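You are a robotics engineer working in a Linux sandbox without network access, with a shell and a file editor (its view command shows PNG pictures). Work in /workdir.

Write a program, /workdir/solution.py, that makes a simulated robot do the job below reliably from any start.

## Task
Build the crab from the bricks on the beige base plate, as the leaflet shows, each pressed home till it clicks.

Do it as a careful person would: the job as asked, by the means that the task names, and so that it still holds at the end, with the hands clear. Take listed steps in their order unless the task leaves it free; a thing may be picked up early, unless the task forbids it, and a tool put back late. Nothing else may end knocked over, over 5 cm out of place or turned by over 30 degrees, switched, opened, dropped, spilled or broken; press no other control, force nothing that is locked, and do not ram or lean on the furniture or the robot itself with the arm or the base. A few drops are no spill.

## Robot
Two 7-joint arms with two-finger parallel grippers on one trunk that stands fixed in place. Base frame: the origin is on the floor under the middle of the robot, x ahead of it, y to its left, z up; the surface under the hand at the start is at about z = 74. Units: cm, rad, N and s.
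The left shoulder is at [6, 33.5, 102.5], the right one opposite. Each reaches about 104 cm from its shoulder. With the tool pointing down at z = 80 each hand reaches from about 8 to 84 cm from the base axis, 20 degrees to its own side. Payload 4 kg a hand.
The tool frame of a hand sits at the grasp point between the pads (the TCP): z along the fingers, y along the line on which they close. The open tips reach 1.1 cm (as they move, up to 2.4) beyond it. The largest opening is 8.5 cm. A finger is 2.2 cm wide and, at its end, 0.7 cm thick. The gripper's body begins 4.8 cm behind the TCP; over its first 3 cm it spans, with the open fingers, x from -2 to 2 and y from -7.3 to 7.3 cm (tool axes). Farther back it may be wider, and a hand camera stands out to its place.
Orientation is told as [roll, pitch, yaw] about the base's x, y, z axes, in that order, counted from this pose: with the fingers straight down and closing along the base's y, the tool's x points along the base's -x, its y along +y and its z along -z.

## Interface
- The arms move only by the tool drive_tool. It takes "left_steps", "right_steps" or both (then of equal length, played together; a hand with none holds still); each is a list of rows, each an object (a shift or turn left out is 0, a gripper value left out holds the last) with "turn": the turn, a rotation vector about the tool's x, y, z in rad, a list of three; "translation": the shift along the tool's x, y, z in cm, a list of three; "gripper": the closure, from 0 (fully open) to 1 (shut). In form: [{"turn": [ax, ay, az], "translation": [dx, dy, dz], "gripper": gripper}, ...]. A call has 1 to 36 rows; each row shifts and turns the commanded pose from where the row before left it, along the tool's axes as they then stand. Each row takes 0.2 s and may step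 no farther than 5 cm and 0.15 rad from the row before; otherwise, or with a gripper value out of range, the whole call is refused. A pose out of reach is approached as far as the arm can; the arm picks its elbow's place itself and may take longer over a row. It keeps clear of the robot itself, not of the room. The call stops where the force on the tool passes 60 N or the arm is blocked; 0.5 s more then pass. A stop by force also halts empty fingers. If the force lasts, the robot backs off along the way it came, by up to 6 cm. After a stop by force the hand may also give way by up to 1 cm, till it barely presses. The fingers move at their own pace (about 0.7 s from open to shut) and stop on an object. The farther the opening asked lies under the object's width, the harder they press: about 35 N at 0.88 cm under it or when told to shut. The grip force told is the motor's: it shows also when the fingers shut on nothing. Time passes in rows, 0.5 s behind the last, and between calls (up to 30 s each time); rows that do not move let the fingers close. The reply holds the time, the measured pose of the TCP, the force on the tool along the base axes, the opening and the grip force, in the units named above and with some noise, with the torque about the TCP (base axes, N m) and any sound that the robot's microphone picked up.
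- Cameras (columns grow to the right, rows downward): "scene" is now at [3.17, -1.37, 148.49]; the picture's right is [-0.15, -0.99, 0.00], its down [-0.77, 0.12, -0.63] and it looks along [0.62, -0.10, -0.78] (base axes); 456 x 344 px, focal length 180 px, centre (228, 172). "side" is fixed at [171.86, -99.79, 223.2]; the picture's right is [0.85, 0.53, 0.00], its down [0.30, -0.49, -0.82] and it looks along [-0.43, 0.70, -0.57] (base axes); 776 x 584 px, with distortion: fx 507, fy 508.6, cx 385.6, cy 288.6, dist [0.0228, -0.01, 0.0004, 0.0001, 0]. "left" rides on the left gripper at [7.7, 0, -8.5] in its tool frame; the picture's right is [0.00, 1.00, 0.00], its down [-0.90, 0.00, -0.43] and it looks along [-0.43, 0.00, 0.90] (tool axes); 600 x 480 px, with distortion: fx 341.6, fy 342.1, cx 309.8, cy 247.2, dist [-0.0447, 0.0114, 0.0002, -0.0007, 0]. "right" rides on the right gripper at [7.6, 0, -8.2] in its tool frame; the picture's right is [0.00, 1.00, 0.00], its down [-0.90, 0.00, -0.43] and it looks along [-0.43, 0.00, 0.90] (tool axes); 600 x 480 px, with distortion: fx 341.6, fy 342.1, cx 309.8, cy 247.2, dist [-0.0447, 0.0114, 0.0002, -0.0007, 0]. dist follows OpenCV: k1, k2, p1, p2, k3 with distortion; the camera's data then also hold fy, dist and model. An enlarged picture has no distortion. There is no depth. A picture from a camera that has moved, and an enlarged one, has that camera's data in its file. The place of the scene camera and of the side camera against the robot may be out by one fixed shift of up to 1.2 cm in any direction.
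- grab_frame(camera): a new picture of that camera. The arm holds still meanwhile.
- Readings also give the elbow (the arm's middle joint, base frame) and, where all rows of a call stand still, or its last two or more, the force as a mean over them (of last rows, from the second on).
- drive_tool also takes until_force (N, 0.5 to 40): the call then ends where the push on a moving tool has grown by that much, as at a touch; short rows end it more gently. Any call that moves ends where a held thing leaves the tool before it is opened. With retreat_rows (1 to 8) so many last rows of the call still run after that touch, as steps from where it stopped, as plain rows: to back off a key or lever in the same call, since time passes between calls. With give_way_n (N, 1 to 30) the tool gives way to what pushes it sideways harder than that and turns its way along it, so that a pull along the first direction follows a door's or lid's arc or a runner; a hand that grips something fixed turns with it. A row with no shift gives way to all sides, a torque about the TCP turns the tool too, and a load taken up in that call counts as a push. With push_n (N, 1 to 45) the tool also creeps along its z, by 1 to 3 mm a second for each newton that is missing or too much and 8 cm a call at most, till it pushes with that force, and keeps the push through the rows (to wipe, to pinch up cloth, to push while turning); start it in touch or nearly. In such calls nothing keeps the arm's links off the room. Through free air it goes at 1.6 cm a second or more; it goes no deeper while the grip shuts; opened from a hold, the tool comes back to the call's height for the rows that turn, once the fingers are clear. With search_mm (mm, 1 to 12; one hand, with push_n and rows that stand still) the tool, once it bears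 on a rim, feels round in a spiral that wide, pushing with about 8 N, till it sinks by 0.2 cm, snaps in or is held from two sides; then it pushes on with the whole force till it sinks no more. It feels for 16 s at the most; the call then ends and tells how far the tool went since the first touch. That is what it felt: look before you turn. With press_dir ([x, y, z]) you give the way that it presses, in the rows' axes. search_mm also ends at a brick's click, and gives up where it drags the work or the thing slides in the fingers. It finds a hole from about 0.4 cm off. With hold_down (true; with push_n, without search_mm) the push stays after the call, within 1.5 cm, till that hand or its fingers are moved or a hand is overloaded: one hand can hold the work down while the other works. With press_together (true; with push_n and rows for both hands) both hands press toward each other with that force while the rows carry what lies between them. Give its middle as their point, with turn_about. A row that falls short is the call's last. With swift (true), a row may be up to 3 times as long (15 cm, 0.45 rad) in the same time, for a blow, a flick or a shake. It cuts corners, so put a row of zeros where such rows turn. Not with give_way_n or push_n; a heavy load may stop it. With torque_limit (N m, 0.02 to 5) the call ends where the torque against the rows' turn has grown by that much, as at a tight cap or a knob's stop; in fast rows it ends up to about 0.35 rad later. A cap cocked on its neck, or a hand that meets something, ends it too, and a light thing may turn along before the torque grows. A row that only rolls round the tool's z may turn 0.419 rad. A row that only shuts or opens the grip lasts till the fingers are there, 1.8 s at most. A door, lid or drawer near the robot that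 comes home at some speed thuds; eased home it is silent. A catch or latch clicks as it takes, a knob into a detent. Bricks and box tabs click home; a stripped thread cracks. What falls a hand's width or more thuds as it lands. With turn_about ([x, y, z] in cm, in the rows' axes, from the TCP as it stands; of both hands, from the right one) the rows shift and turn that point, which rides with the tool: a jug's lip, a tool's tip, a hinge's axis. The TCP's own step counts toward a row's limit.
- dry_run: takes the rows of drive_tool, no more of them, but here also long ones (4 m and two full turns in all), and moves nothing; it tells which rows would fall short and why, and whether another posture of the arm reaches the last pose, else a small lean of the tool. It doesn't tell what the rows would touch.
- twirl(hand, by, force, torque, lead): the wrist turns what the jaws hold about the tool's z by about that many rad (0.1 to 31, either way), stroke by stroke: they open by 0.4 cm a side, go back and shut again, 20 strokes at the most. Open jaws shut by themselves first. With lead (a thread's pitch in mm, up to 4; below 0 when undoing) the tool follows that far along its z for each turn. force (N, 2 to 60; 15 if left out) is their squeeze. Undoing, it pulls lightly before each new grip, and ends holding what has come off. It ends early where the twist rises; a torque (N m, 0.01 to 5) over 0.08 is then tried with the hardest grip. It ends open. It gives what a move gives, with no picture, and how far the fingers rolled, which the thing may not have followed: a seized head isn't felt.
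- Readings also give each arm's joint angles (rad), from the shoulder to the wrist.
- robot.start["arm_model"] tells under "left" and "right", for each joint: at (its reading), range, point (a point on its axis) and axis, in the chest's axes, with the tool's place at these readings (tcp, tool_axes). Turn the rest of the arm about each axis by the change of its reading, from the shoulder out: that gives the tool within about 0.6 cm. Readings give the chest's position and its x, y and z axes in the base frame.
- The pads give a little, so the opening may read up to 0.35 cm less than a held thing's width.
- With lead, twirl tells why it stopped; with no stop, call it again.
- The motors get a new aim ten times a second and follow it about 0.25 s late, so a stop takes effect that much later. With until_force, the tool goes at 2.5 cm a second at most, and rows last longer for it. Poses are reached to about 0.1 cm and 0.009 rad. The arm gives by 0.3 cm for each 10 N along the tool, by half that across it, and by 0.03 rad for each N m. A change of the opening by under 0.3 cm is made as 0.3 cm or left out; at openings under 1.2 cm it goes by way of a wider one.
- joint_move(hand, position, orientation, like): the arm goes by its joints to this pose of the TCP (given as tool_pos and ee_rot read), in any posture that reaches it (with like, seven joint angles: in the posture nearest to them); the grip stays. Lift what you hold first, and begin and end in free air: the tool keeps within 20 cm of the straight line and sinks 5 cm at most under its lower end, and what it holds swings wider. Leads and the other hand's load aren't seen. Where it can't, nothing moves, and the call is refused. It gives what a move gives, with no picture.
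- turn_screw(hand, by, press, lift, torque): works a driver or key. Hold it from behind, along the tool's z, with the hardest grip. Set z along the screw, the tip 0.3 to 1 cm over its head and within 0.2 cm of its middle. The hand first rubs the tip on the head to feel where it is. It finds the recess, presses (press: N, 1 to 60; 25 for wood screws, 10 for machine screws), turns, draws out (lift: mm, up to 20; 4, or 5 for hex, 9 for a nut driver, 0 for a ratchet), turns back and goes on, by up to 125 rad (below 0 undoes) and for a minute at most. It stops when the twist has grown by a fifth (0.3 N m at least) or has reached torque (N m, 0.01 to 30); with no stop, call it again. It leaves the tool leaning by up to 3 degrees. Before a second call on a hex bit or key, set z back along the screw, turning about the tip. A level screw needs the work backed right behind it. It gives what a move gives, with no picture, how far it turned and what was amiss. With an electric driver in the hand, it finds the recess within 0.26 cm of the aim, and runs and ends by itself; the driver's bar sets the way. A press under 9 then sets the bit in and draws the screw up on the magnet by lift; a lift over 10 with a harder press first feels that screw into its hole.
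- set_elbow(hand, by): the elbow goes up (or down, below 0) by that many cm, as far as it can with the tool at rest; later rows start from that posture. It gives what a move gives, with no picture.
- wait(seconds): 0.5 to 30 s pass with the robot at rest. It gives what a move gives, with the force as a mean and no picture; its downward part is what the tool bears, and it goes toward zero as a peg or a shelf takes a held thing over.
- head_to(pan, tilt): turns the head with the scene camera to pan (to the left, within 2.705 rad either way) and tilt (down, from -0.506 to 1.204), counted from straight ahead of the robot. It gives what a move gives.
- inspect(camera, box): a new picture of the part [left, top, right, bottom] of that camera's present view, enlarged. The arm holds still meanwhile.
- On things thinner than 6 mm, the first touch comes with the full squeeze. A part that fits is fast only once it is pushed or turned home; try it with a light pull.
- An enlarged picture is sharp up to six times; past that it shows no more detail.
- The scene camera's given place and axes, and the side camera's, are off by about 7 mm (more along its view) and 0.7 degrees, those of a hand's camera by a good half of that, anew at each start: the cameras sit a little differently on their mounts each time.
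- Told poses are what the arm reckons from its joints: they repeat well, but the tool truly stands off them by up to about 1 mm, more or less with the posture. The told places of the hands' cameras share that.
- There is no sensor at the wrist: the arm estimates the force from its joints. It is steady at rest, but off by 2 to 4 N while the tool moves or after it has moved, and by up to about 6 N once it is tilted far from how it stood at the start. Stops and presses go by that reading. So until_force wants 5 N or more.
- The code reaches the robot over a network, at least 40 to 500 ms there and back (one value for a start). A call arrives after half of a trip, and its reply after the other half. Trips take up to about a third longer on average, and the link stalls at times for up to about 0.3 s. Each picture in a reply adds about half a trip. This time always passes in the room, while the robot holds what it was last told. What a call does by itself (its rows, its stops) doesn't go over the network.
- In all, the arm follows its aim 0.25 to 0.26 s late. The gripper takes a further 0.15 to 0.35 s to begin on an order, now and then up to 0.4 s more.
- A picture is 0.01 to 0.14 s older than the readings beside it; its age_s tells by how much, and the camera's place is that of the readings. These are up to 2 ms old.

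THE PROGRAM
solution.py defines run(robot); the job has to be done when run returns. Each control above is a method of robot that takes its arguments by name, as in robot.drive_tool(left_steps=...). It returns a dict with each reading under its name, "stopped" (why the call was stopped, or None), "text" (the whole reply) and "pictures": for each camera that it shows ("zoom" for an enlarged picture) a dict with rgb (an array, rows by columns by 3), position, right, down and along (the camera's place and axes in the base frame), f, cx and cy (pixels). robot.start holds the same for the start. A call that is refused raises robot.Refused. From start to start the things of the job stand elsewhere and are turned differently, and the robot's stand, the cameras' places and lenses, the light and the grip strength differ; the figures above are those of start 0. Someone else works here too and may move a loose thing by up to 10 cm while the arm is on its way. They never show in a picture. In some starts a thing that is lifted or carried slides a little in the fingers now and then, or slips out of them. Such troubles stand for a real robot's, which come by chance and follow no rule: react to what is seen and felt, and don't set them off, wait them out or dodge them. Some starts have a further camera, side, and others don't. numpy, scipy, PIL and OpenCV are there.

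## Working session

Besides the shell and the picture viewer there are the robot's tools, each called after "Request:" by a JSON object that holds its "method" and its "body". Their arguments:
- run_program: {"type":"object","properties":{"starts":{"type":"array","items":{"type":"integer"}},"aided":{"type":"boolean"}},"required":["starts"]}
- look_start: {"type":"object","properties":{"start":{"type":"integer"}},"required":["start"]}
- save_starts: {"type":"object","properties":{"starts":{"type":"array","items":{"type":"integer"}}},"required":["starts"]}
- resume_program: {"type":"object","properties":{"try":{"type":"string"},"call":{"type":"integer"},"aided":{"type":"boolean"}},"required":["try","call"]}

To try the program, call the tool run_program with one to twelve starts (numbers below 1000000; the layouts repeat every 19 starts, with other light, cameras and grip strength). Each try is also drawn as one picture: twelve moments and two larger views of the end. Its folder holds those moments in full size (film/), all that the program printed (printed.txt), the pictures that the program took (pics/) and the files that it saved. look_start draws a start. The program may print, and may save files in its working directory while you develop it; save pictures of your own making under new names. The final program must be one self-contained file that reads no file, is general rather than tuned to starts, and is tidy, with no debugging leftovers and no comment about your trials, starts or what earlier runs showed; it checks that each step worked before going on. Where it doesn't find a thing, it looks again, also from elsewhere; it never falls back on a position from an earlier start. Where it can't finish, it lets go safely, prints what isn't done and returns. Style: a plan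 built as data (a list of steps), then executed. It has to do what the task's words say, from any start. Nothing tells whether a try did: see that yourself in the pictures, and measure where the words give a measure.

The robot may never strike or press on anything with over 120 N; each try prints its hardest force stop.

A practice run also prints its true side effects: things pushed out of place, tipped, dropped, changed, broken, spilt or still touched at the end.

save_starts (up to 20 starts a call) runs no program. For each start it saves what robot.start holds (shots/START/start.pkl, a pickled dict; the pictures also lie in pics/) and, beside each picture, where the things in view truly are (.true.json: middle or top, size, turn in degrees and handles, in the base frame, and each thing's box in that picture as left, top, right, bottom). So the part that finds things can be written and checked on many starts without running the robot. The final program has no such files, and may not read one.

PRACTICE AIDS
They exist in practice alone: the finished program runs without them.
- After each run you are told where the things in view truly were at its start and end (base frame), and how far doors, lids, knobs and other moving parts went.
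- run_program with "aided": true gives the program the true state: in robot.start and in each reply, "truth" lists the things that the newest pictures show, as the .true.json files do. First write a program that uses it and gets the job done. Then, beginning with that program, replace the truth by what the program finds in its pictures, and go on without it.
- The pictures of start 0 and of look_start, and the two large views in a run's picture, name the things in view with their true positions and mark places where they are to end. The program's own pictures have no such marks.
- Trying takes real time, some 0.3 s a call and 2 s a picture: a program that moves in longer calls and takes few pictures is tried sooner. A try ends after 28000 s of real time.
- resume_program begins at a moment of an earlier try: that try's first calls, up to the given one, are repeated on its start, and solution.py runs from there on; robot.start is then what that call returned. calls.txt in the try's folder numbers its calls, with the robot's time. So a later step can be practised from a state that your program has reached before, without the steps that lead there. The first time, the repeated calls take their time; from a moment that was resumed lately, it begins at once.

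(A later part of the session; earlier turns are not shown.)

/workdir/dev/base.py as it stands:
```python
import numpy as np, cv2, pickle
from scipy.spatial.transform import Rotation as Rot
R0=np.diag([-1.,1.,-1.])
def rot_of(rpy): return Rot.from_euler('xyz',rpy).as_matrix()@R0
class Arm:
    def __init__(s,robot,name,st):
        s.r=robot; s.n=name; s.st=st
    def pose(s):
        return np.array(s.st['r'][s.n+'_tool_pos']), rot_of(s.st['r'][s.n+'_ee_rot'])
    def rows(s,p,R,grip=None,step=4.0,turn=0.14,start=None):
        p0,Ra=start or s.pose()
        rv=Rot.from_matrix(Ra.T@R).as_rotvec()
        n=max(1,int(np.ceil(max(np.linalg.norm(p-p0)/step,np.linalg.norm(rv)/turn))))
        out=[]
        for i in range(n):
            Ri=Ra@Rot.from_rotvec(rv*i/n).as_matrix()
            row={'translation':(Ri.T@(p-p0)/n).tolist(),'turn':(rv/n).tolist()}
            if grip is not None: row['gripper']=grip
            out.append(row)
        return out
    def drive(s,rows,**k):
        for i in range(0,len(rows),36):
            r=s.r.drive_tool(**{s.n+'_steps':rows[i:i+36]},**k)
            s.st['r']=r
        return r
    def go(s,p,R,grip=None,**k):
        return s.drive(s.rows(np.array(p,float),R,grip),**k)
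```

```bash
cd /workdir
cat >> dev/base.py <<'E'
def brief(r,n,tag=''):
    ex=[l[:200] for l in r['text'].split('\n') if not l.startswith(('left_','right_','chest','head','clock','right j','left j','stopped in row'))]
    log(tag,r['clock'],r[n+'_tool_pos'],r[n+'_ee_rot'],'F',r[n+'_wrist_force'],'w',r[n+'_width'],r[n+'_gripper_force'],(r['stopped'] or '')[:90],ex or '')
def log(*a):
    with open('log.txt','a') as f: print(*a,file=f)
class CArm:
    """tracks the commanded pose"""
    def __init__(s,robot,name):
        s.r=robot; s.n=name; s.last=robot.start; s.sync(); s.pics=[]
    def meas(s): return np.array(s.last[s.n+'_tool_pos']), rot_of(s.last[s.n+'_ee_rot'])
    def sync(s): s.p,s.R=s.meas()
    def rows(s,p,R,grip=None,step=4.0,turn=0.14):
        p=np.array(p,float); rv=Rot.from_matrix(s.R.T@R).as_rotvec()
        n=max(1,int(np.ceil(max(np.linalg.norm(p-s.p)/step,np.linalg.norm(rv)/turn))))
        out=[]
        for i in range(n):
            Ri=s.R@Rot.from_rotvec(rv*i/n).as_matrix()
            row={'translation':(Ri.T@(p-s.p)/n).tolist(),'turn':(rv/n).tolist()}
            if grip is not None: row['gripper']=grip
            out.append(row)
        return out
    def drive(s,rows,**k):
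        for i in range(0,len(rows),36):
            s.last=s.r.drive_tool(**{s.n+'_steps':rows[i:i+36]},**k)
        return s.last
    def go(s,p,R=None,grip=None,step=4.0,**k):
        R=s.R if R is None else R
        r=s.drive(s.rows(p,R,grip,step),**k); s.p,s.R=np.array(p,float),R
        if r['stopped'] or k.get('push_n'): s.sync()
        return r
    def grip(s,g): return s.drive([{'gripper':g}])
    def pic(s,box=(0,0,600,480),tag=''):
        r=s.r.inspect(camera=s.n,box=list(box))
        s.pics.append(dict(pic=r['pictures']['zoom'],tag=tag,pos=s.last[s.n+'_tool_pos'],rot=s.last[s.n+'_ee_rot'],w=s.last[s.n+'_width'],truth=r.get('truth')))
        pickle.dump(s.pics,open(s.n+'_pics.pkl','wb'))
        return r
    def b(s,tag=''): brief(s.last,s.n,tag)
def yawR(deg,pitch=0): return rot_of([0,pitch,np.radians(deg)])
def near(truth,name,xy):
    return min([t for t in truth if name in t['name']],key=lambda t:np.hypot(t['centre'][0]-xy[0],t['centre'][1]-xy[1]))
E
cat dev/base.py > solution.py; cat >> solution.py <<'E'
def run(robot):
    A=CArm(robot,'right')
    T=robot.start['truth']
    pl=near(T,'plate',(0,0)); b=near(T,'six',(72,-31))
    A.go([64,-11,88],yawR(0)); A.b(); A.pic(tag='cal')
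    A.go([62,-9,88],yawR(-80)); A.b(); A.pic(tag='cal')
    A.go([66,-11,88],yawR(-160)); A.b(); A.pic(tag='cal')
    bx,by,_=b['centre']
    A.go([bx,by,84],yawR(b['yaw']),grip=0.45); A.b(); A.pic(tag='pre'); A.pic((160,100,460,340),tag='pre')
    A.go([bx,by,77.0],step=2); A.b('down'); A.pic((100,140,520,476),tag='at')
    A.grip(1.0); A.b('shut')
    A.go([bx,by,81.0],step=2); A.b('up'); A.pic(tag='held');A.pic((100,140,520,476),tag='held')
    a=np.radians(pl['yaw']); ex=np.array([np.cos(a),np.sin(a)]); ey=np.array([-np.sin(a),np.cos(a)])
    t=np.array(pl['centre'][:2])+ey*(-1.6)
    A.go([*t,81],yawR(pl['yaw'])); A.b('over')
    A.go([*t,79],step=1); A.b('over'); A.pic(tag='hover');A.pic((100,140,520,476),tag='hover')
    for z in np.arange(78.4,76.5,-0.1):
        r=A.go([*t,z]); A.b('%.2f'%z)
        if r['stopped'] or r['right_wrist_force'][2]>45: break
    A.pic(tag='pressed')
    A.go([*t,77.7]); A.b()
    A.grip(0.45); A.go([*t,84]); r=A.pic(tag='after'); log([x for x in r['truth'] if 'six' in x['name'] or 'plate' in x['name']])
E
```

```text
(no output)
```

Request:
{"method": "run_program", "body": {"starts": [6], "aided": true}}

```text
start 6: the program ran to its end; ended at 39 s after 44 calls; force stops 0; side effects: none; picture: runs/005_start6/film.png
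truly, at the start (base frame, cm): beige base plate middle [65.8, -11.0, 74.5], turned -88.0 degrees; white two-by-four brick middle [71.2, 27.8, 75.2], turned 85.0 degrees; white two-by-four brick middle [71.7, 11.1, 75.2], turned -91.0 degrees; red two-by-three sloped brick middle [58.9, -38.6, 75.2], turned -101.0 degrees; red two-by-three sloped brick middle [78.0, 18.7, 75.2], turned -94.0 degrees; red two-by-three sloped brick middle [78.4, -26.3, 75.2], turned 104.0 degrees; red two-by-three sloped brick middle [65.2, -38.9, 75.2], turned -76.0 degrees; orange two-by-four brick middle [84.6, 10.0, 75.2], turned -57.0 degrees; orange two-by-four brick middle [57.3, 6.2, 75.2], turned 61.0 degrees; orange two-by-two sloped brick middle [59.6, -28.0, 75.2], turned 64.0 degrees; orange two-by-two sloped brick middle [71.1, 19.7, 75.2], turned -98.0 degrees; red two-by-six brick middle [72.0, -31.1, 75.2], turned -91.0 degrees; red two-by-six brick middle [66.5, -28.0, 75.2], turned -94.0 degrees; red two-by-six brick middle [64.9, 14.6, 75.2], turned -75.0 degrees; red two-by-four brick middle [86.7, 20.2, 75.2], turned 107.0 degrees; red two-by-four sloped brick middle [63.8, 29.2, 75.2], turned 4.0 degrees
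truly, at the end (base frame, cm): beige base plate middle [65.8, -11.0, 74.5], turned -88.0 degrees; white two-by-four brick middle [71.2, 27.8, 75.2], turned 85.0 degrees; white two-by-four brick middle [71.7, 11.1, 75.2], turned -91.0 degrees; red two-by-three sloped brick middle [58.9, -38.6, 75.2], turned -101.0 degrees; red two-by-three sloped brick middle [78.0, 18.7, 75.2], turned -94.0 degrees; red two-by-three sloped brick middle [78.4, -26.3, 75.2], turned 104.0 degrees; red two-by-three sloped brick middle [65.2, -38.9, 75.2], turned -76.0 degrees; orange two-by-four brick middle [84.6, 10.0, 75.2], turned -57.0 degrees; orange two-by-four brick middle [57.3, 6.2, 75.2], turned 61.0 degrees; orange two-by-two sloped brick middle [59.6, -28.0, 75.2], turned 64.0 degrees; orange two-by-two sloped brick middle [71.1, 19.7, 75.2], turned -98.0 degrees; red two-by-six brick middle [64.4, -11.1, 76.2], turned -88.0 degrees; red two-by-six brick middle [66.5, -28.0, 75.2], turned -94.0 degrees; red two-by-six brick middle [64.9, 14.6, 75.2], turned -75.0 degrees; red two-by-four brick middle [86.7, 20.2, 75.2], turned 107.0 degrees; red two-by-four sloped brick middle [63.8, 29.2, 75.2], turned 4.0 degrees
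```

```bash
cd /workdir && cat $(ls -d runs/* | tail -1)/log.txt
```

```text
 2.5 [64.04, -11.1, 88.11] [0.0, 0.0, 0.0] F [-2.1, -1.5, 0.4] w 8.52 0.1  
 5.2 [62.02, -9.0, 88.1] [-0.002, 0.002, -1.4] F [-0.4, -1.4, 0.1] w 8.52 0.1  
 7.9 [66.08, -11.12, 88.06] [-0.002, 0.002, -2.794] F [-1.8, 0.3, 2.1] w 8.52 0.1  
 10.4 [71.96, -31.13, 84.06] [-0.001, 0.005, -1.583] F [0.3, 0.3, 0.5] w 4.73 0.2  
down 12.8 [72.09, -31.1, 77.09] [0.0, 0.002, -1.586] F [-0.7, -1.8, 0.2] w 4.73 0.0  
shut 14.1 [72.08, -31.1, 77.07] [0.0, 0.002, -1.586] F [-0.6, -1.8, 0.5] w 3.16 25.4  
up 15.2 [72.05, -31.1, 81.1] [0.0, 0.002, -1.586] F [-0.9, -0.3, -1.0] w 3.16 25.3  
over 17.4 [64.24, -11.08, 81.09] [0.002, 0.0, -1.532] F [-0.8, 0.9, 0.0] w 3.16 25.0  
over 18.4 [64.26, -11.05, 79.09] [0.002, 0.0, -1.534] F [-0.7, -1.3, 2.5] w 3.16 25.9  
78.40 19.4 [64.27, -11.02, 78.41] [0.002, 0.0, -1.534] F [-0.6, -1.0, 1.0] w 3.16 25.9  
78.30 20.1 [64.25, -11.03, 78.37] [0.002, 0.0, -1.534] F [-0.2, -1.7, 0.1] w 3.16 25.8  
78.20 20.9 [64.24, -11.04, 78.29] [0.002, 0.0, -1.534] F [0.2, -1.0, 0.8] w 3.16 25.7  
78.10 21.7 [64.26, -11.04, 78.15] [0.002, 0.0, -1.534] F [-0.2, -1.3, 0.7] w 3.16 25.9  
78.00 23.2 [64.27, -11.04, 78.11] [0.002, 0.0, -1.532] F [-1.0, -2.0, 2.7] w 3.16 25.5  
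77.90 24.0 [64.3, -11.03, 78.11] [0.0, 0.002, -1.532] F [-1.6, -1.5, 4.5] w 3.16 25.8  
77.80 24.8 [64.3, -11.05, 78.12] [0.004, 0.002, -1.534] F [-0.5, -1.8, 7.1] w 3.16 26.5  
77.70 25.5 [64.32, -11.05, 78.12] [0.004, 0.0, -1.534] F [-1.1, -3.0, 9.1] w 3.16 26.1  
77.60 26.3 [64.33, -11.04, 78.11] [0.002, 0.0, -1.534] F [-2.1, -2.0, 10.2] w 3.16 25.9  
77.50 27.1 [64.33, -11.04, 78.11] [0.002, 0.0, -1.534] F [-2.7, -2.8, 11.5] w 3.16 25.6  
77.40 27.9 [64.33, -11.04, 78.11] [0.002, 0.0, -1.534] F [-3.0, -1.8, 13.0] w 3.16 25.7  
77.30 28.6 [64.33, -11.04, 78.11] [0.002, 0.0, -1.534] F [-3.5, -1.8, 14.3] w 3.16 25.8  
77.20 29.4 [64.33, -11.04, 78.11] [0.002, 0.0, -1.534] F [-4.0, -2.0, 15.9] w 3.16 25.6  
77.10 30.2 [64.34, -11.04, 78.1] [0.002, 0.0, -1.534] F [-4.4, -2.4, 17.3] w 3.16 26.0  
77.00 31.0 [64.34, -11.04, 78.09] [0.002, 0.0, -1.534] F [-5.2, -2.6, 18.9] w 3.16 25.7  
76.90 31.7 [64.34, -11.04, 78.09] [0.004, 0.002, -1.534] F [-6.0, -2.9, 20.5] w 3.16 26.1  
76.80 32.5 [64.34, -11.04, 78.09] [0.004, 0.002, -1.534] F [-6.5, -3.4, 21.9] w 3.16 26.2  
76.70 33.3 [64.34, -11.03, 78.09] [0.004, 0.002, -1.534] F [-7.3, -3.6, 23.3] w 3.16 25.5  
76.60 34.0 [64.35, -11.03, 78.09] [0.005, 0.002, -1.534] F [-7.9, -3.9, 24.9] w 3.16 25.7  
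76.50 34.8 [64.35, -11.03, 78.09] [0.005, 0.002, -1.534] F [-8.5, -4.1, 26.3] w 3.16 25.6  
 35.7 [64.35, -11.04, 78.09] [0.005, 0.002, -1.534] F [-1.4, -1.5, 8.7] w 3.16 26.5  
[{'name': 'beige base plate', 'centre': [65.8, -11.0, 74.5], 'size': [19.2, 16.0, 1.1], 'yaw': -88.0, 'tilt': 0, 'foot_top_z': [74.0, 75.1]}, {'name': 'red two-by-six brick', 'centre': [64.4, -11.1, 76.2], 'size': [9.6, 3.2, 2.3], 'yaw': -88.0, 'tilt': 0, 'foot_top_z': [75.0, 77.4]}, {'name': 'red two-by-six brick', 'centre': [66.5, -28.0, 75.2], 'size': [9.6, 3.2, 2.3], 'yaw': -94.0, 'tilt': 0, 'foot_top_z': [74.0, 76.3]}, {'name': 'red two-by-six brick', 'centre': [64.9, 14.6, 75.2], 'size': [9.6, 3.2, 2.3], 'yaw': -75.0, 'tilt': 0, 'foot_top_z': [74.0, 76.3]}]
```

```bash
cd /workdir && cat > dev/sheet.py <<'E'
import sys,pickle,numpy as np,cv2
def sheet(ims,cols,out,scale=1.0):
    H=max(i.shape[0] for i in ims);W=max(i.shape[1] for i in ims)
    rows=(len(ims)+cols-1)//cols
    o=np.zeros((rows*H,cols*W,3),np.uint8)
    for k,i in enumerate(ims):
        o[k//cols*H:k//cols*H+i.shape[0],k%cols*W:k%cols*W+i.shape[1]]=i
    if scale!=1: o=cv2.resize(o,None,fx=scale,fy=scale,interpolation=cv2.INTER_AREA)
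    cv2.imwrite(out,o[...,::-1])
if __name__=='__main__':
    P=pickle.load(open(sys.argv[1],'rb'))
    idx=[int(a) for a in sys.argv[3:]] or range(len(P))
    sheet([P[i]['pic']['rgb'] for i in idx],int(sys.argv[2]),'/workdir/dev/a.png')
E
python3 dev/sheet.py runs/005_start6/right_pics.pkl 3 0 1 3 4 5 7 8 9 11
```

```text
(no output)
```

View /workdir/dev/a.png

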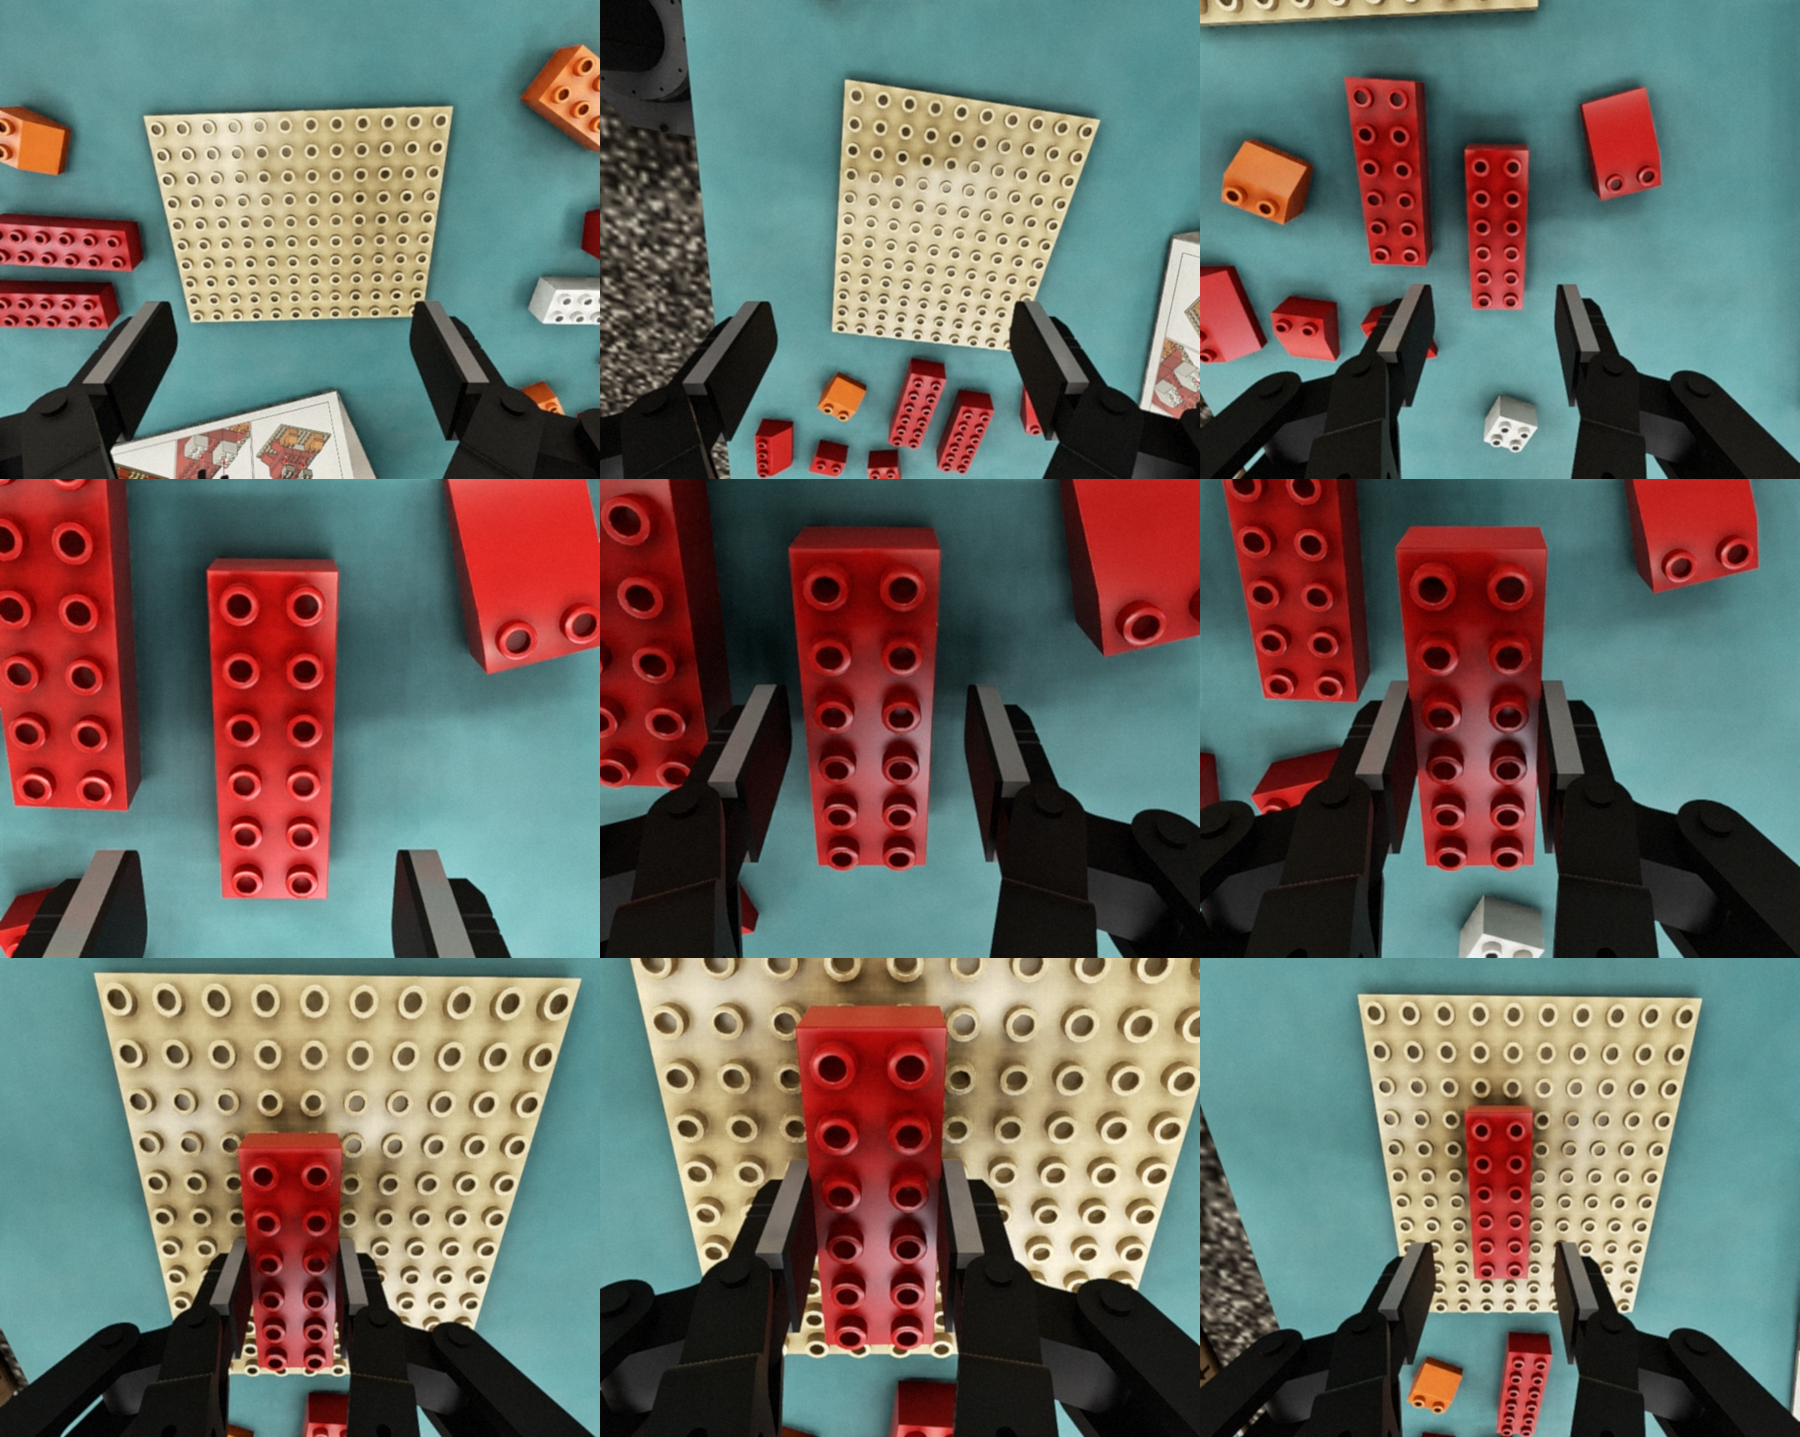

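```bash
cd /workdir && sed -n 14,22p runs/005_start6/calls.txt; cat dev/base.py > solution.py; cat >> solution.py <<'E'
def run(robot):
    A=CArm(robot,'right')
    R=yawR(-88)
    for dy in (0,):
      for dx in np.arange(-0.35,0.2,0.05):
        t=np.array([64.2+dx,-11.05+dy])
        A.go([*t,78.5],R); A.go([*t,78.3],R)
        r=A.go([*t,77.75],step=0.2); A.b('%.2f %.2f'%(dx,dy))
        if r['right_tool_pos'][2]<78.0:
            A.pic((100,140,520,476),tag='in')
      A.go([*t,78.5],R)
    r=A.pic(tag='after'); log([x for x in r['truth'] if 'six' in x['name'] or 'plate' in x['name']])
E
```

```text
14 15.3 s inspect
15 15.4 s inspect
16 17.4 s drive_tool
17 18.4 s drive_tool
18 18.4 s inspect
19 18.6 s inspect
20 19.4 s drive_tool
21 20.1 s drive_tool
22 20.9 s drive_tool
```

Request:
{"method": "resume_program", "body": {"try": "runs/005_start6", "call": 17, "aided": true}}

```text
start 6: the program ran to its end; ended at 50 s after 35 calls; force stops 0; side effects: toy crab is still touched; picture: runs/006_start6/film.png
truly, at the start (base frame, cm): beige base plate middle [65.8, -11.0, 74.5], turned -88.0 degrees; white two-by-four brick middle [71.2, 27.8, 75.2], turned 85.0 degrees; white two-by-four brick middle [71.7, 11.1, 75.2], turned -91.0 degrees; red two-by-three sloped brick middle [58.9, -38.6, 75.2], turned -101.0 degrees; red two-by-three sloped brick middle [78.0, 18.7, 75.2], turned -94.0 degrees; red two-by-three sloped brick middle [78.4, -26.3, 75.2], turned 104.0 degrees; red two-by-three sloped brick middle [65.2, -38.9, 75.2], turned -76.0 degrees; orange two-by-four brick middle [84.6, 10.0, 75.2], turned -57.0 degrees; orange two-by-four brick middle [57.3, 6.2, 75.2], turned 61.0 degrees; orange two-by-two sloped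 brick middle [59.6, -28.0, 75.2], turned 64.0 degrees; orange two-by-two sloped brick middle [71.1, 19.7, 75.2], turned -98.0 degrees; red two-by-six brick middle [72.0, -31.1, 75.2], turned -91.0 degrees; red two-by-six brick middle [66.5, -28.0, 75.2], turned -94.0 degrees; red two-by-six brick middle [64.9, 14.6, 75.2], turned -75.0 degrees; red two-by-four brick middle [86.7, 20.2, 75.2], turned 107.0 degrees; red two-by-four sloped brick middle [63.8, 29.2, 75.2], turned 4.0 degrees
truly, at the end (base frame, cm): beige base plate middle [66.0, -11.0, 75.1], turned -88.0 degrees; white two-by-four brick middle [71.2, 27.8, 75.2], turned 85.0 degrees; white two-by-four brick middle [71.7, 11.1, 75.2], turned -91.0 degrees; red two-by-three sloped brick middle [58.9, -38.6, 75.2], turned -101.0 degrees; red two-by-three sloped brick middle [78.0, 18.7, 75.2], turned -94.0 degrees; red two-by-three sloped brick middle [78.4, -26.3, 75.2], turned 104.0 degrees; red two-by-three sloped brick middle [65.2, -38.9, 75.2], turned -76.0 degrees; orange two-by-four brick middle [84.6, 10.0, 75.2], turned -57.0 degrees; orange two-by-four brick middle [57.3, 6.2, 75.2], turned 61.0 degrees; orange two-by-two sloped brick middle [59.6, -28.0, 75.2], turned 64.0 degrees; orange two-by-two sloped brick middle [71.1, 19.7, 75.2], turned -98.0 degrees; red two-by-six brick middle [64.4, -11.0, 76.7], turned -88.0 degrees; red two-by-six brick middle [66.5, -28.0, 75.2], turned -94.0 degrees; red two-by-six brick middle [64.9, 14.6, 75.2], turned -75.0 degrees; red two-by-four brick middle [86.7, 20.2, 75.2], turned 107.0 degrees; red two-by-four sloped brick middle [63.8, 29.2, 75.2], turned 4.0 degrees
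```

```bash
cd /workdir && cat $(ls -d runs/* | tail -1)/log.txt
```

```text
-0.35 0.00 21.2 [63.92, -11.0, 78.1] [0.005, 0.002, -1.534] F [-2.2, -0.5, 7.8] w 3.16 26.2  
-0.30 0.00 23.9 [63.98, -11.0, 78.1] [0.005, 0.0, -1.534] F [-1.4, -1.4, 6.4] w 3.16 25.7  
-0.25 0.00 26.8 [64.03, -10.98, 78.08] [0.005, 0.0, -1.534] F [-1.8, -0.1, 4.4] w 3.16 26.3  
-0.20 0.00 29.6 [64.05, -11.0, 78.1] [0.004, 0.0, -1.533] F [-0.8, -1.3, 4.3] w 3.16 26.1  
-0.15 0.00 32.5 [64.1, -11.06, 78.11] [0.004, 0.0, -1.534] F [-1.6, -1.2, 5.9] w 3.16 26.2  
-0.10 0.00 35.4 [64.14, -11.03, 78.02] [0.004, 0.002, -1.534] F [-0.9, -1.7, 3.5] w 3.16 25.7  
-0.05 0.00 38.1 [64.14, -11.03, 78.03] [0.0, 0.0, -1.534] F [-0.8, -2.2, 4.2] w 3.16 25.6  
-0.00 0.00 40.8 [64.2, -11.03, 78.02] [0.002, 0.0, -1.534] F [-1.0, -1.7, 3.7] w 3.16 25.3  
0.05 0.00 43.5 [64.3, -11.0, 78.03] [0.002, 0.0, -1.534] F [-1.7, -0.9, 2.1] w 3.16 26.3  
0.10 0.00 46.4 [64.28, -11.0, 78.04] [0.002, 0.0, -1.534] F [-3.1, -0.9, 4.5] w 3.16 26.0  
0.15 0.00 49.1 [64.39, -11.03, 78.03] [0.004, 0.0, -1.534] F [0.2, -0.9, 3.4] w 3.16 25.7  
[{'name': 'beige base plate', 'centre': [66.0, -11.0, 75.1], 'size': [19.2, 16.0, 1.1], 'yaw': -88.0, 'tilt': 0, 'foot_top_z': [74.5, 75.6]}, {'name': 'red two-by-six brick', 'centre': [64.4, -11.0, 76.7], 'size': [9.6, 3.2, 2.3], 'yaw': -88.0, 'tilt': 0, 'foot_top_z': [75.5, 77.9]}, {'name': 'red two-by-six brick', 'centre': [66.5, -28.0, 75.2], 'size': [9.6, 3.2, 2.3], 'yaw': -94.0, 'tilt': 0, 'foot_top_z': [74.0, 76.3]}, {'name': 'red two-by-six brick', 'centre': [64.9, 14.6, 75.2], 'size': [9.6, 3.2, 2.3], 'yaw': -75.0, 'tilt': 0, 'foot_top_z': [74.0, 76.3]}]
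```

```bash
cd /workdir && cat dev/base.py > solution.py; cat >> solution.py <<'E'
def run(robot):
    A=CArm(robot,'right')
    R=yawR(-88)
    t=np.array([64.35,-11.2])
    A.go([*t,78.3],R); A.b()
    A.drive([{}]*5,push_n=40,search_mm=4); A.b('search'); A.sync()
    r=A.pic((100,140,520,476),tag='in'); log([x for x in r['truth'] if 'six' in x['name'] or 'plate' in x['name']][:2])
    A.drive([{}]*10,push_n=45); A.b('push'); A.sync()
    A.grip(0.45); A.go(A.p+[0,0,5]); A.b()
    r=A.pic(tag='after'); log([x for x in r['truth'] if 'six' in x['name'] or 'plate' in x['name']][:2])
E
```

```text
(no output)
```

Request:
{"method": "resume_program", "body": {"try": "runs/005_start6", "call": 17, "aided": true}}

```text
start 6: the program ran to its end; ended at 43 s after 7 calls; force stops 0; side effects: none; picture: runs/007_start6/film.png
truly, at the start (base frame, cm): beige base plate middle [65.8, -11.0, 74.5], turned -88.0 degrees; white two-by-four brick middle [71.2, 27.8, 75.2], turned 85.0 degrees; white two-by-four brick middle [71.7, 11.1, 75.2], turned -91.0 degrees; red two-by-three sloped brick middle [58.9, -38.6, 75.2], turned -101.0 degrees; red two-by-three sloped brick middle [78.0, 18.7, 75.2], turned -94.0 degrees; red two-by-three sloped brick middle [78.4, -26.3, 75.2], turned 104.0 degrees; red two-by-three sloped brick middle [65.2, -38.9, 75.2], turned -76.0 degrees; orange two-by-four brick middle [84.6, 10.0, 75.2], turned -57.0 degrees; orange two-by-four brick middle [57.3, 6.2, 75.2], turned 61.0 degrees; orange two-by-two sloped brick middle [59.6, -28.0, 75.2], turned 64.0 degrees; orange two-by-two sloped brick middle [71.1, 19.7, 75.2], turned -98.0 degrees; red two-by-six brick middle [72.0, -31.1, 75.2], turned -91.0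 degrees; red two-by-six brick middle [66.5, -28.0, 75.2], turned -94.0 degrees; red two-by-six brick middle [64.9, 14.6, 75.2], turned -75.0 degrees; red two-by-four brick middle [86.7, 20.2, 75.2], turned 107.0 degrees; red two-by-four sloped brick middle [63.8, 29.2, 75.2], turned 4.0 degrees
truly, at the end (base frame, cm): beige base plate middle [65.7, -10.8, 74.5], turned -88.0 degrees; white two-by-four brick middle [71.2, 27.8, 75.2], turned 85.0 degrees; white two-by-four brick middle [71.7, 11.1, 75.2], turned -91.0 degrees; red two-by-three sloped brick middle [58.9, -38.6, 75.2], turned -101.0 degrees; red two-by-three sloped brick middle [78.0, 18.7, 75.2], turned -94.0 degrees; red two-by-three sloped brick middle [78.4, -26.3, 75.2], turned 104.0 degrees; red two-by-three sloped brick middle [65.2, -38.9, 75.2], turned -76.0 degrees; orange two-by-four brick middle [84.6, 10.0, 75.2], turned -57.0 degrees; orange two-by-four brick middle [57.3, 6.2, 75.2], turned 61.0 degrees; orange two-by-two sloped brick middle [59.6, -28.0, 75.2], turned 64.0 degrees; orange two-by-two sloped brick middle [71.1, 19.7, 75.2], turned -98.0 degrees; red two-by-six brick middle [64.4, -11.1, 76.2], turned -88.0 degrees; red two-by-six brick middle [66.5, -28.0, 75.2], turned -94.0 degrees; red two-by-six brick middle [64.9, 14.6, 75.2], turned -75.0 degrees; red two-by-four brick middle [86.7, 20.2, 75.2], turned 107.0 degrees; red two-by-four sloped brick middle [63.8, 29.2, 75.2], turned 4.0 degrees
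```

```bash
cd /workdir && cat $(ls -d runs/* | tail -1)/log.txt
```

```text
 19.1 [64.34, -11.18, 78.31] [0.002, 0.0, -1.534] F [-0.1, 0.3, 1.0] w 3.16 25.8  
search 36.3 [64.3, -11.35, 78.02] [0.0, 0.004, -1.552] F [-2.6, -2.6, 7.5] w 3.16 25.5  ['the right tool went since the first touch: [-0.08, -0.19, -0.08]']
[{'name': 'beige base plate', 'centre': [65.7, -11.0, 74.5], 'size': [19.2, 16.0, 1.1], 'yaw': -88.0, 'tilt': 0, 'foot_top_z': [74.0, 75.1]}, {'name': 'red two-by-six brick', 'centre': [64.3, -11.3, 76.2], 'size': [9.6, 3.2, 2.3], 'yaw': -89.0, 'tilt': 0, 'foot_top_z': [75.0, 77.4]}]
push 39.0 [64.71, -11.02, 77.25] [0.032, 0.007, -1.537] F [-10.5, -4.3, 44.6] w 3.16 26.2  
 42.7 [64.26, -11.33, 79.02] [-0.004, 0.002, -1.538] F [-1.4, -0.2, 0.6] w 4.67 0.1  
[{'name': 'beige base plate', 'centre': [65.7, -10.8, 74.5], 'size': [19.2, 16.0, 1.1], 'yaw': -88.0, 'tilt': 0, 'foot_top_z': [74.0, 75.1]}, {'name': 'red two-by-six brick', 'centre': [64.4, -11.1, 76.2], 'size': [9.6, 3.2, 2.3], 'yaw': -88.0, 'tilt': 0, 'foot_top_z': [75.0, 77.4]}]
```

```bash
cd /workdir && sed -n 33,38p runs/006_start6/calls.txt; cat dev/base.py > solution.py; cat >> solution.py <<'E'
def run(robot):
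    A=CArm(robot,'right')
    R=yawR(-88)
    t=np.array([64.1,-11.05]); A.p=np.array([*t,77.75]); A.R=R
    for z in np.arange(77.6,75.0,-0.15):
        r=A.go([*t,z]); A.b('%.2f'%z)
        if r['stopped'] or r['right_wrist_force'][2]>45 or r['right_tool_pos'][2]<77.3: break
    A.go([*t,77.7]); A.b()
    A.grip(0.45); A.go([*t,84]); r=A.pic(tag='after'); log([x for x in r['truth'] if 'six' in x['name'] or 'plate' in x['name']][:2])
E
```

```text
33 33.4 s drive_tool
34 34.2 s drive_tool
35 35.4 s drive_tool
36 36.1 s drive_tool
37 36.9 s drive_tool
38 38.1 s drive_tool
```

Request:
{"method": "resume_program", "body": {"try": "runs/006_start6", "call": 35, "aided": true}}

```text
start 6: the program ran to its end; ended at 53 s after 22 calls; force stops 0; side effects: none; picture: runs/008_start6/film.png
truly, at the start (base frame, cm): beige base plate middle [65.8, -11.0, 74.5], turned -88.0 degrees; white two-by-four brick middle [71.2, 27.8, 75.2], turned 85.0 degrees; white two-by-four brick middle [71.7, 11.1, 75.2], turned -91.0 degrees; red two-by-three sloped brick middle [58.9, -38.6, 75.2], turned -101.0 degrees; red two-by-three sloped brick middle [78.0, 18.7, 75.2], turned -94.0 degrees; red two-by-three sloped brick middle [78.4, -26.3, 75.2], turned 104.0 degrees; red two-by-three sloped brick middle [65.2, -38.9, 75.2], turned -76.0 degrees; orange two-by-four brick middle [84.6, 10.0, 75.2], turned -57.0 degrees; orange two-by-four brick middle [57.3, 6.2, 75.2], turned 61.0 degrees; orange two-by-two sloped brick middle [59.6, -28.0, 75.2], turned 64.0 degrees; orange two-by-two sloped brick middle [71.1, 19.7, 75.2], turned -98.0 degrees; red two-by-six brick middle [72.0, -31.1, 75.2], turned -91.0 degrees; red two-by-six brick middle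 [66.5, -28.0, 75.2], turned -94.0 degrees; red two-by-six brick middle [64.9, 14.6, 75.2], turned -75.0 degrees; red two-by-four brick middle [86.7, 20.2, 75.2], turned 107.0 degrees; red two-by-four sloped brick middle [63.8, 29.2, 75.2], turned 4.0 degrees
truly, at the end (base frame, cm): beige base plate middle [65.7, -11.1, 74.5], turned -88.0 degrees; white two-by-four brick middle [71.2, 27.8, 75.2], turned 85.0 degrees; white two-by-four brick middle [71.7, 11.1, 75.2], turned -91.0 degrees; red two-by-three sloped brick middle [58.9, -38.6, 75.2], turned -101.0 degrees; red two-by-three sloped brick middle [78.0, 18.7, 75.2], turned -94.0 degrees; red two-by-three sloped brick middle [78.4, -26.3, 75.2], turned 104.0 degrees; red two-by-three sloped brick middle [65.2, -38.9, 75.2], turned -76.0 degrees; orange two-by-four brick middle [84.6, 10.0, 75.2], turned -57.0 degrees; orange two-by-four brick middle [57.3, 6.2, 75.2], turned 61.0 degrees; orange two-by-two sloped brick middle [59.6, -28.0, 75.2], turned 64.0 degrees; orange two-by-two sloped brick middle [71.1, 19.7, 75.2], turned -98.0 degrees; red two-by-six brick middle [64.1, -11.1, 75.9], turned -88.0 degrees; red two-by-six brick middle [66.5, -28.0, 75.2], turned -94.0 degrees; red two-by-six brick middle [64.9, 14.6, 75.2], turned -75.0 degrees; red two-by-four brick middle [86.7, 20.2, 75.2], turned 107.0 degrees; red two-by-four sloped brick middle [63.8, 29.2, 75.2], turned 4.0 degrees
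```

```bash
cd /workdir && cat $(ls -d runs/* | tail -1)/log.txt
```

```text
77.60 36.1 [64.15, -11.05, 78.04] [0.002, 0.0, -1.534] F [-2.5, -2.3, 6.0] w 3.16 26.2  
77.45 36.9 [64.17, -11.04, 78.04] [0.002, 0.0, -1.534] F [-3.1, -2.6, 7.2] w 3.16 25.9  
77.30 37.7 [64.17, -11.04, 78.04] [0.003, 0.0, -1.534] F [-2.6, -2.8, 9.8] w 3.16 26.3  
77.15 38.4 [64.17, -11.04, 78.03] [0.005, 0.0, -1.534] F [-3.2, -3.0, 11.3] w 3.16 26.0  
77.00 39.2 [64.17, -11.04, 78.03] [0.005, 0.0, -1.534] F [-4.4, -3.6, 14.3] w 3.16 25.9  
76.85 40.0 [64.17, -11.03, 78.02] [0.005, 0.0, -1.534] F [-5.2, -3.9, 15.7] w 3.16 26.2  
76.70 40.9 [64.18, -11.02, 78.02] [0.005, 0.0, -1.534] F [-6.0, -4.4, 18.7] w 3.16 25.8  
76.55 41.6 [64.19, -11.02, 78.01] [0.005, 0.0, -1.534] F [-6.2, -3.5, 19.9] w 3.16 25.8  
76.40 42.4 [64.19, -11.02, 78.0] [0.005, 0.0, -1.534] F [-6.9, -3.8, 21.5] w 3.16 25.2  
76.25 43.2 [64.23, -11.01, 77.97] [0.007, 0.002, -1.534] F [-7.0, -3.8, 24.0] w 3.16 26.2  
76.10 44.0 [64.27, -10.96, 77.84] [0.007, 0.002, -1.534] F [-7.5, -4.1, 25.1] w 3.16 26.0  
75.95 44.7 [64.26, -10.95, 77.7] [0.009, 0.002, -1.534] F [-6.6, -3.6, 25.0] w 3.16 25.4  
75.80 45.5 [64.29, -10.92, 77.65] [0.009, 0.002, -1.534] F [-6.9, -3.4, 25.2] w 3.16 25.4  
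75.65 46.3 [64.29, -10.92, 77.63] [0.009, 0.002, -1.533] F [-7.9, -3.8, 27.2] w 3.16 25.6  
75.50 47.0 [64.29, -10.91, 77.6] [0.008, 0.002, -1.534] F [-8.4, -4.1, 28.7] w 3.16 25.5  
75.35 47.8 [64.32, -10.9, 77.51] [0.01, 0.002, -1.534] F [-9.0, -3.9, 30.6] w 3.16 26.1  
75.20 48.6 [64.32, -10.9, 77.49] [0.011, 0.002, -1.532] F [-9.6, -3.3, 31.6] w 3.16 26.4  
75.05 49.4 [64.38, -10.91, 77.34] [0.009, 0.002, -1.532] F [-10.4, -3.6, 32.4] w 3.16 25.9  
 50.1 [64.11, -11.11, 77.72] [0.002, 0.0, -1.534] F [-0.2, -1.2, -1.8] w 3.16 26.4  
[{'name': 'beige base plate', 'centre': [65.7, -11.1, 74.5], 'size': [19.2, 16.0, 1.1], 'yaw': -88.0, 'tilt': 0, 'foot_top_z': [74.0, 75.1]}, {'name': 'red two-by-six brick', 'centre': [64.1, -11.1, 75.9], 'size': [9.6, 3.2, 2.3], 'yaw': -88.0, 'tilt': 0, 'foot_top_z': [74.8, 77.1]}]
```

```bash
cd /workdir && tail -3 runs/008_start6/calls.txt; cat dev/base.py > solution.py; cat >> solution.py <<'E'
def run(robot):
    A=CArm(robot,'right')
    R=yawR(-88)
    t=np.array([64.1,-11.1])
    A.go([*t,80.2],R,grip=1.0); A.b()
    for z in np.arange(79.4,75.0,-0.25):
        r=A.go([*t,z]); A.b('%.2f'%z)
        if r['stopped'] or r['right_wrist_force'][2]>54: break
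    A.go([*t,84]); r=A.pic(tag='after'); log([x for x in r['truth'] if 'six' in x['name'] or 'plate' in x['name']][:2])
E
```

```text
55 51.3 s drive_tool
56 52.4 s drive_tool
57 52.5 s inspect
```

Request:
{"method": "resume_program", "body": {"try": "runs/008_start6", "call": 56, "aided": true}}

```text
start 6: the program ran to its end; ended at 69 s after 20 calls; force stops 0; side effects: none; picture: runs/009_start6/film.png
truly, at the start (base frame, cm): beige base plate middle [65.8, -11.0, 74.5], turned -88.0 degrees; white two-by-four brick middle [71.2, 27.8, 75.2], turned 85.0 degrees; white two-by-four brick middle [71.7, 11.1, 75.2], turned -91.0 degrees; red two-by-three sloped brick middle [58.9, -38.6, 75.2], turned -101.0 degrees; red two-by-three sloped brick middle [78.0, 18.7, 75.2], turned -94.0 degrees; red two-by-three sloped brick middle [78.4, -26.3, 75.2], turned 104.0 degrees; red two-by-three sloped brick middle [65.2, -38.9, 75.2], turned -76.0 degrees; orange two-by-four brick middle [84.6, 10.0, 75.2], turned -57.0 degrees; orange two-by-four brick middle [57.3, 6.2, 75.2], turned 61.0 degrees; orange two-by-two sloped brick middle [59.6, -28.0, 75.2], turned 64.0 degrees; orange two-by-two sloped brick middle [71.1, 19.7, 75.2], turned -98.0 degrees; red two-by-six brick middle [72.0, -31.1, 75.2], turned -91.0 degrees; red two-by-six brick middle [66.5, -28.0, 75.2], turned -94.0 degrees; red two-by-six brick middle [64.9, 14.6, 75.2], turned -75.0 degrees; red two-by-four brick middle [86.7, 20.2, 75.2], turned 107.0 degrees; red two-by-four sloped brick middle [63.8, 29.2, 75.2], turned 4.0 degrees
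truly, at the end (base frame, cm): beige base plate middle [65.5, -11.1, 74.5], turned -88.0 degrees; white two-by-four brick middle [71.2, 27.8, 75.2], turned 85.0 degrees; white two-by-four brick middle [71.7, 11.1, 75.2], turned -91.0 degrees; red two-by-three sloped brick middle [58.9, -38.6, 75.2], turned -101.0 degrees; red two-by-three sloped brick middle [78.0, 18.7, 75.2], turned -94.0 degrees; red two-by-three sloped brick middle [78.4, -26.3, 75.2], turned 104.0 degrees; red two-by-three sloped brick middle [65.2, -38.9, 75.2], turned -76.0 degrees; orange two-by-four brick middle [84.6, 10.0, 75.2], turned -57.0 degrees; orange two-by-four brick middle [57.3, 6.2, 75.2], turned 61.0 degrees; orange two-by-two sloped brick middle [59.6, -28.0, 75.2], turned 64.0 degrees; orange two-by-two sloped brick middle [71.1, 19.7, 75.2], turned -98.0 degrees; red two-by-six brick middle [63.9, -11.1, 75.9], turned -88.0 degrees; red two-by-six brick middle [66.5, -28.0, 75.2], turned -94.0 degrees; red two-by-six brick middle [64.9, 14.6, 75.2], turned -75.0 degrees; red two-by-four brick middle [86.7, 20.2, 75.2], turned 107.0 degrees; red two-by-four sloped brick middle [63.8, 29.2, 75.2], turned 4.0 degrees
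```

```bash
cd /workdir && cat $(ls -d runs/* | tail -1)/log.txt
```

```text
 53.9 [64.14, -11.11, 80.16] [-0.001, -0.002, -1.541] F [0.4, -0.5, 0.2] w 0.0 19.4  
79.40 54.6 [64.11, -11.1, 79.44] [-0.001, -0.002, -1.541] F [0.0, -0.7, 0.3] w 0.0 20.4  
79.15 55.4 [64.15, -11.07, 79.43] [0.002, 0.0, -1.541] F [-1.4, -1.4, 4.4] w 0.0 20.0  
78.90 56.2 [64.15, -11.07, 79.43] [0.004, -0.002, -1.541] F [-1.7, -2.0, 7.1] w 0.0 20.6  
78.65 56.9 [64.15, -11.07, 79.43] [0.004, -0.002, -1.541] F [-3.3, -2.8, 11.5] w 0.0 20.1  
78.40 57.7 [64.15, -11.07, 79.43] [0.005, -0.002, -1.543] F [-4.5, -3.4, 14.6] w 0.0 20.3  
78.15 58.5 [64.19, -11.05, 79.41] [0.005, -0.002, -1.541] F [-5.6, -3.9, 18.6] w 0.0 15.8  
77.90 59.3 [64.36, -11.04, 79.34] [0.01, -0.002, -1.543] F [-4.1, -3.0, 18.7] w 0.0 16.0  
77.65 60.0 [64.35, -11.03, 79.33] [0.012, -0.002, -1.543] F [-5.2, -3.0, 22.6] w 0.0 16.2  
77.40 60.8 [64.36, -11.03, 79.33] [0.012, -0.002, -1.543] F [-7.1, -3.8, 27.2] w 0.0 15.8  
77.15 61.6 [64.36, -11.03, 79.33] [0.014, -0.002, -1.543] F [-8.3, -4.4, 30.2] w 0.0 16.1  
76.90 62.4 [64.36, -11.03, 79.33] [0.014, -0.002, -1.543] F [-10.3, -5.3, 34.9] w 0.0 15.9  
76.65 63.1 [64.36, -11.03, 79.33] [0.016, -0.002, -1.543] F [-11.4, -5.7, 37.7] w 0.0 15.9  
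76.40 63.9 [64.57, -10.89, 79.31] [0.021, 0.0, -1.543] F [-10.3, -6.6, 41.4] w 0.0 16.1  
76.15 64.7 [64.57, -10.89, 79.31] [0.022, 0.0, -1.543] F [-11.3, -7.1, 44.3] w 0.0 16.4  
75.90 65.5 [64.58, -10.89, 79.31] [0.024, 0.0, -1.543] F [-12.6, -7.6, 47.3] w 0.0 16.0  
75.65 66.2 [64.58, -10.88, 79.31] [0.024, 0.0, -1.543] F [-14.5, -8.4, 51.7] w 0.0 16.5  
75.40 67.0 [64.59, -10.88, 79.31] [0.024, 0.0, -1.543] F [-15.7, -8.9, 54.8] w 0.0 16.3  
[{'name': 'beige base plate', 'centre': [65.5, -11.1, 74.5], 'size': [19.2, 16.0, 1.1], 'yaw': -88.0, 'tilt': 0, 'foot_top_z': [74.0, 75.1]}, {'name': 'red two-by-six brick', 'centre': [63.9, -11.1, 75.9], 'size': [9.6, 3.2, 2.3], 'yaw': -88.0, 'tilt': 3, 'foot_top_z': [74.6, 77.1]}]
```

```bash
cd /workdir && cat >> dev/base.py <<'E'
REC=[]
def rec(A):
    r=A.last; REC.append(dict(cp=A.p.copy(),cR=A.R.copy(),**{k:r[A.n+'_'+k] for k in ('tool_pos','ee_rot','wrist_force','moment','joint angles')}))
    pickle.dump(REC,open('rec.pkl','wb'))
E
cat dev/base.py > solution.py; cat >> solution.py <<'E'
def run(robot):
    A=CArm(robot,'right')
    R=yawR(-88)
    t=np.array([64.1,-11.1,79.45])
    A.go(t+[0,0,0.6],R,grip=1-0.95/8.5); A.b(); rec(A)
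    for d in np.arange(0,6,0.25):
        r=A.go(t+d*np.array([-0.3,-0.14,-1])); A.b('%.2f'%d); rec(A)
        if r['stopped'] or r['right_wrist_force'][2]>54: break
    A.go(t); A.go(t+[0,0,4]); r=A.pic(tag='after'); log([x for x in r['truth'] if 'six' in x['name'] or 'plate' in x['name']][:2])
E
```

```text
(no output)
```

Request:
{"method": "resume_program", "body": {"try": "runs/008_start6", "call": 56, "aided": true}}

```text
start 6: the program ran to its end; ended at 68 s after 18 calls; force stops 0; side effects: none; picture: runs/010_start6/film.png
truly, at the start (base frame, cm): beige base plate middle [65.8, -11.0, 74.5], turned -88.0 degrees; white two-by-four brick middle [71.2, 27.8, 75.2], turned 85.0 degrees; white two-by-four brick middle [71.7, 11.1, 75.2], turned -91.0 degrees; red two-by-three sloped brick middle [58.9, -38.6, 75.2], turned -101.0 degrees; red two-by-three sloped brick middle [78.0, 18.7, 75.2], turned -94.0 degrees; red two-by-three sloped brick middle [78.4, -26.3, 75.2], turned 104.0 degrees; red two-by-three sloped brick middle [65.2, -38.9, 75.2], turned -76.0 degrees; orange two-by-four brick middle [84.6, 10.0, 75.2], turned -57.0 degrees; orange two-by-four brick middle [57.3, 6.2, 75.2], turned 61.0 degrees; orange two-by-two sloped brick middle [59.6, -28.0, 75.2], turned 64.0 degrees; orange two-by-two sloped brick middle [71.1, 19.7, 75.2], turned -98.0 degrees; red two-by-six brick middle [72.0, -31.1, 75.2], turned -91.0 degrees; red two-by-six brick middle [66.5, -28.0, 75.2], turned -94.0 degrees; red two-by-six brick middle [64.9, 14.6, 75.2], turned -75.0 degrees; red two-by-four brick middle [86.7, 20.2, 75.2], turned 107.0 degrees; red two-by-four sloped brick middle [63.8, 29.2, 75.2], turned 4.0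 degrees
truly, at the end (base frame, cm): beige base plate middle [65.7, -11.1, 74.5], turned -88.0 degrees; white two-by-four brick middle [71.2, 27.8, 75.2], turned 85.0 degrees; white two-by-four brick middle [71.7, 11.1, 75.2], turned -91.0 degrees; red two-by-three sloped brick middle [58.9, -38.6, 75.2], turned -101.0 degrees; red two-by-three sloped brick middle [78.0, 18.7, 75.2], turned -94.0 degrees; red two-by-three sloped brick middle [78.4, -26.3, 75.2], turned 104.0 degrees; red two-by-three sloped brick middle [65.2, -38.9, 75.2], turned -76.0 degrees; orange two-by-four brick middle [84.6, 10.0, 75.2], turned -57.0 degrees; orange two-by-four brick middle [57.3, 6.2, 75.2], turned 61.0 degrees; orange two-by-two sloped brick middle [59.6, -28.0, 75.2], turned 64.0 degrees; orange two-by-two sloped brick middle [71.1, 19.7, 75.2], turned -98.0 degrees; red two-by-six brick middle [64.1, -11.1, 75.8], turned -88.0 degrees; red two-by-six brick middle [66.5, -28.0, 75.2], turned -94.0 degrees; red two-by-six brick middle [64.9, 14.6, 75.2], turned -75.0 degrees; red two-by-four brick middle [86.7, 20.2, 75.2], turned 107.0 degrees; red two-by-four sloped brick middle [63.8, 29.2, 75.2], turned 4.0 degrees
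```

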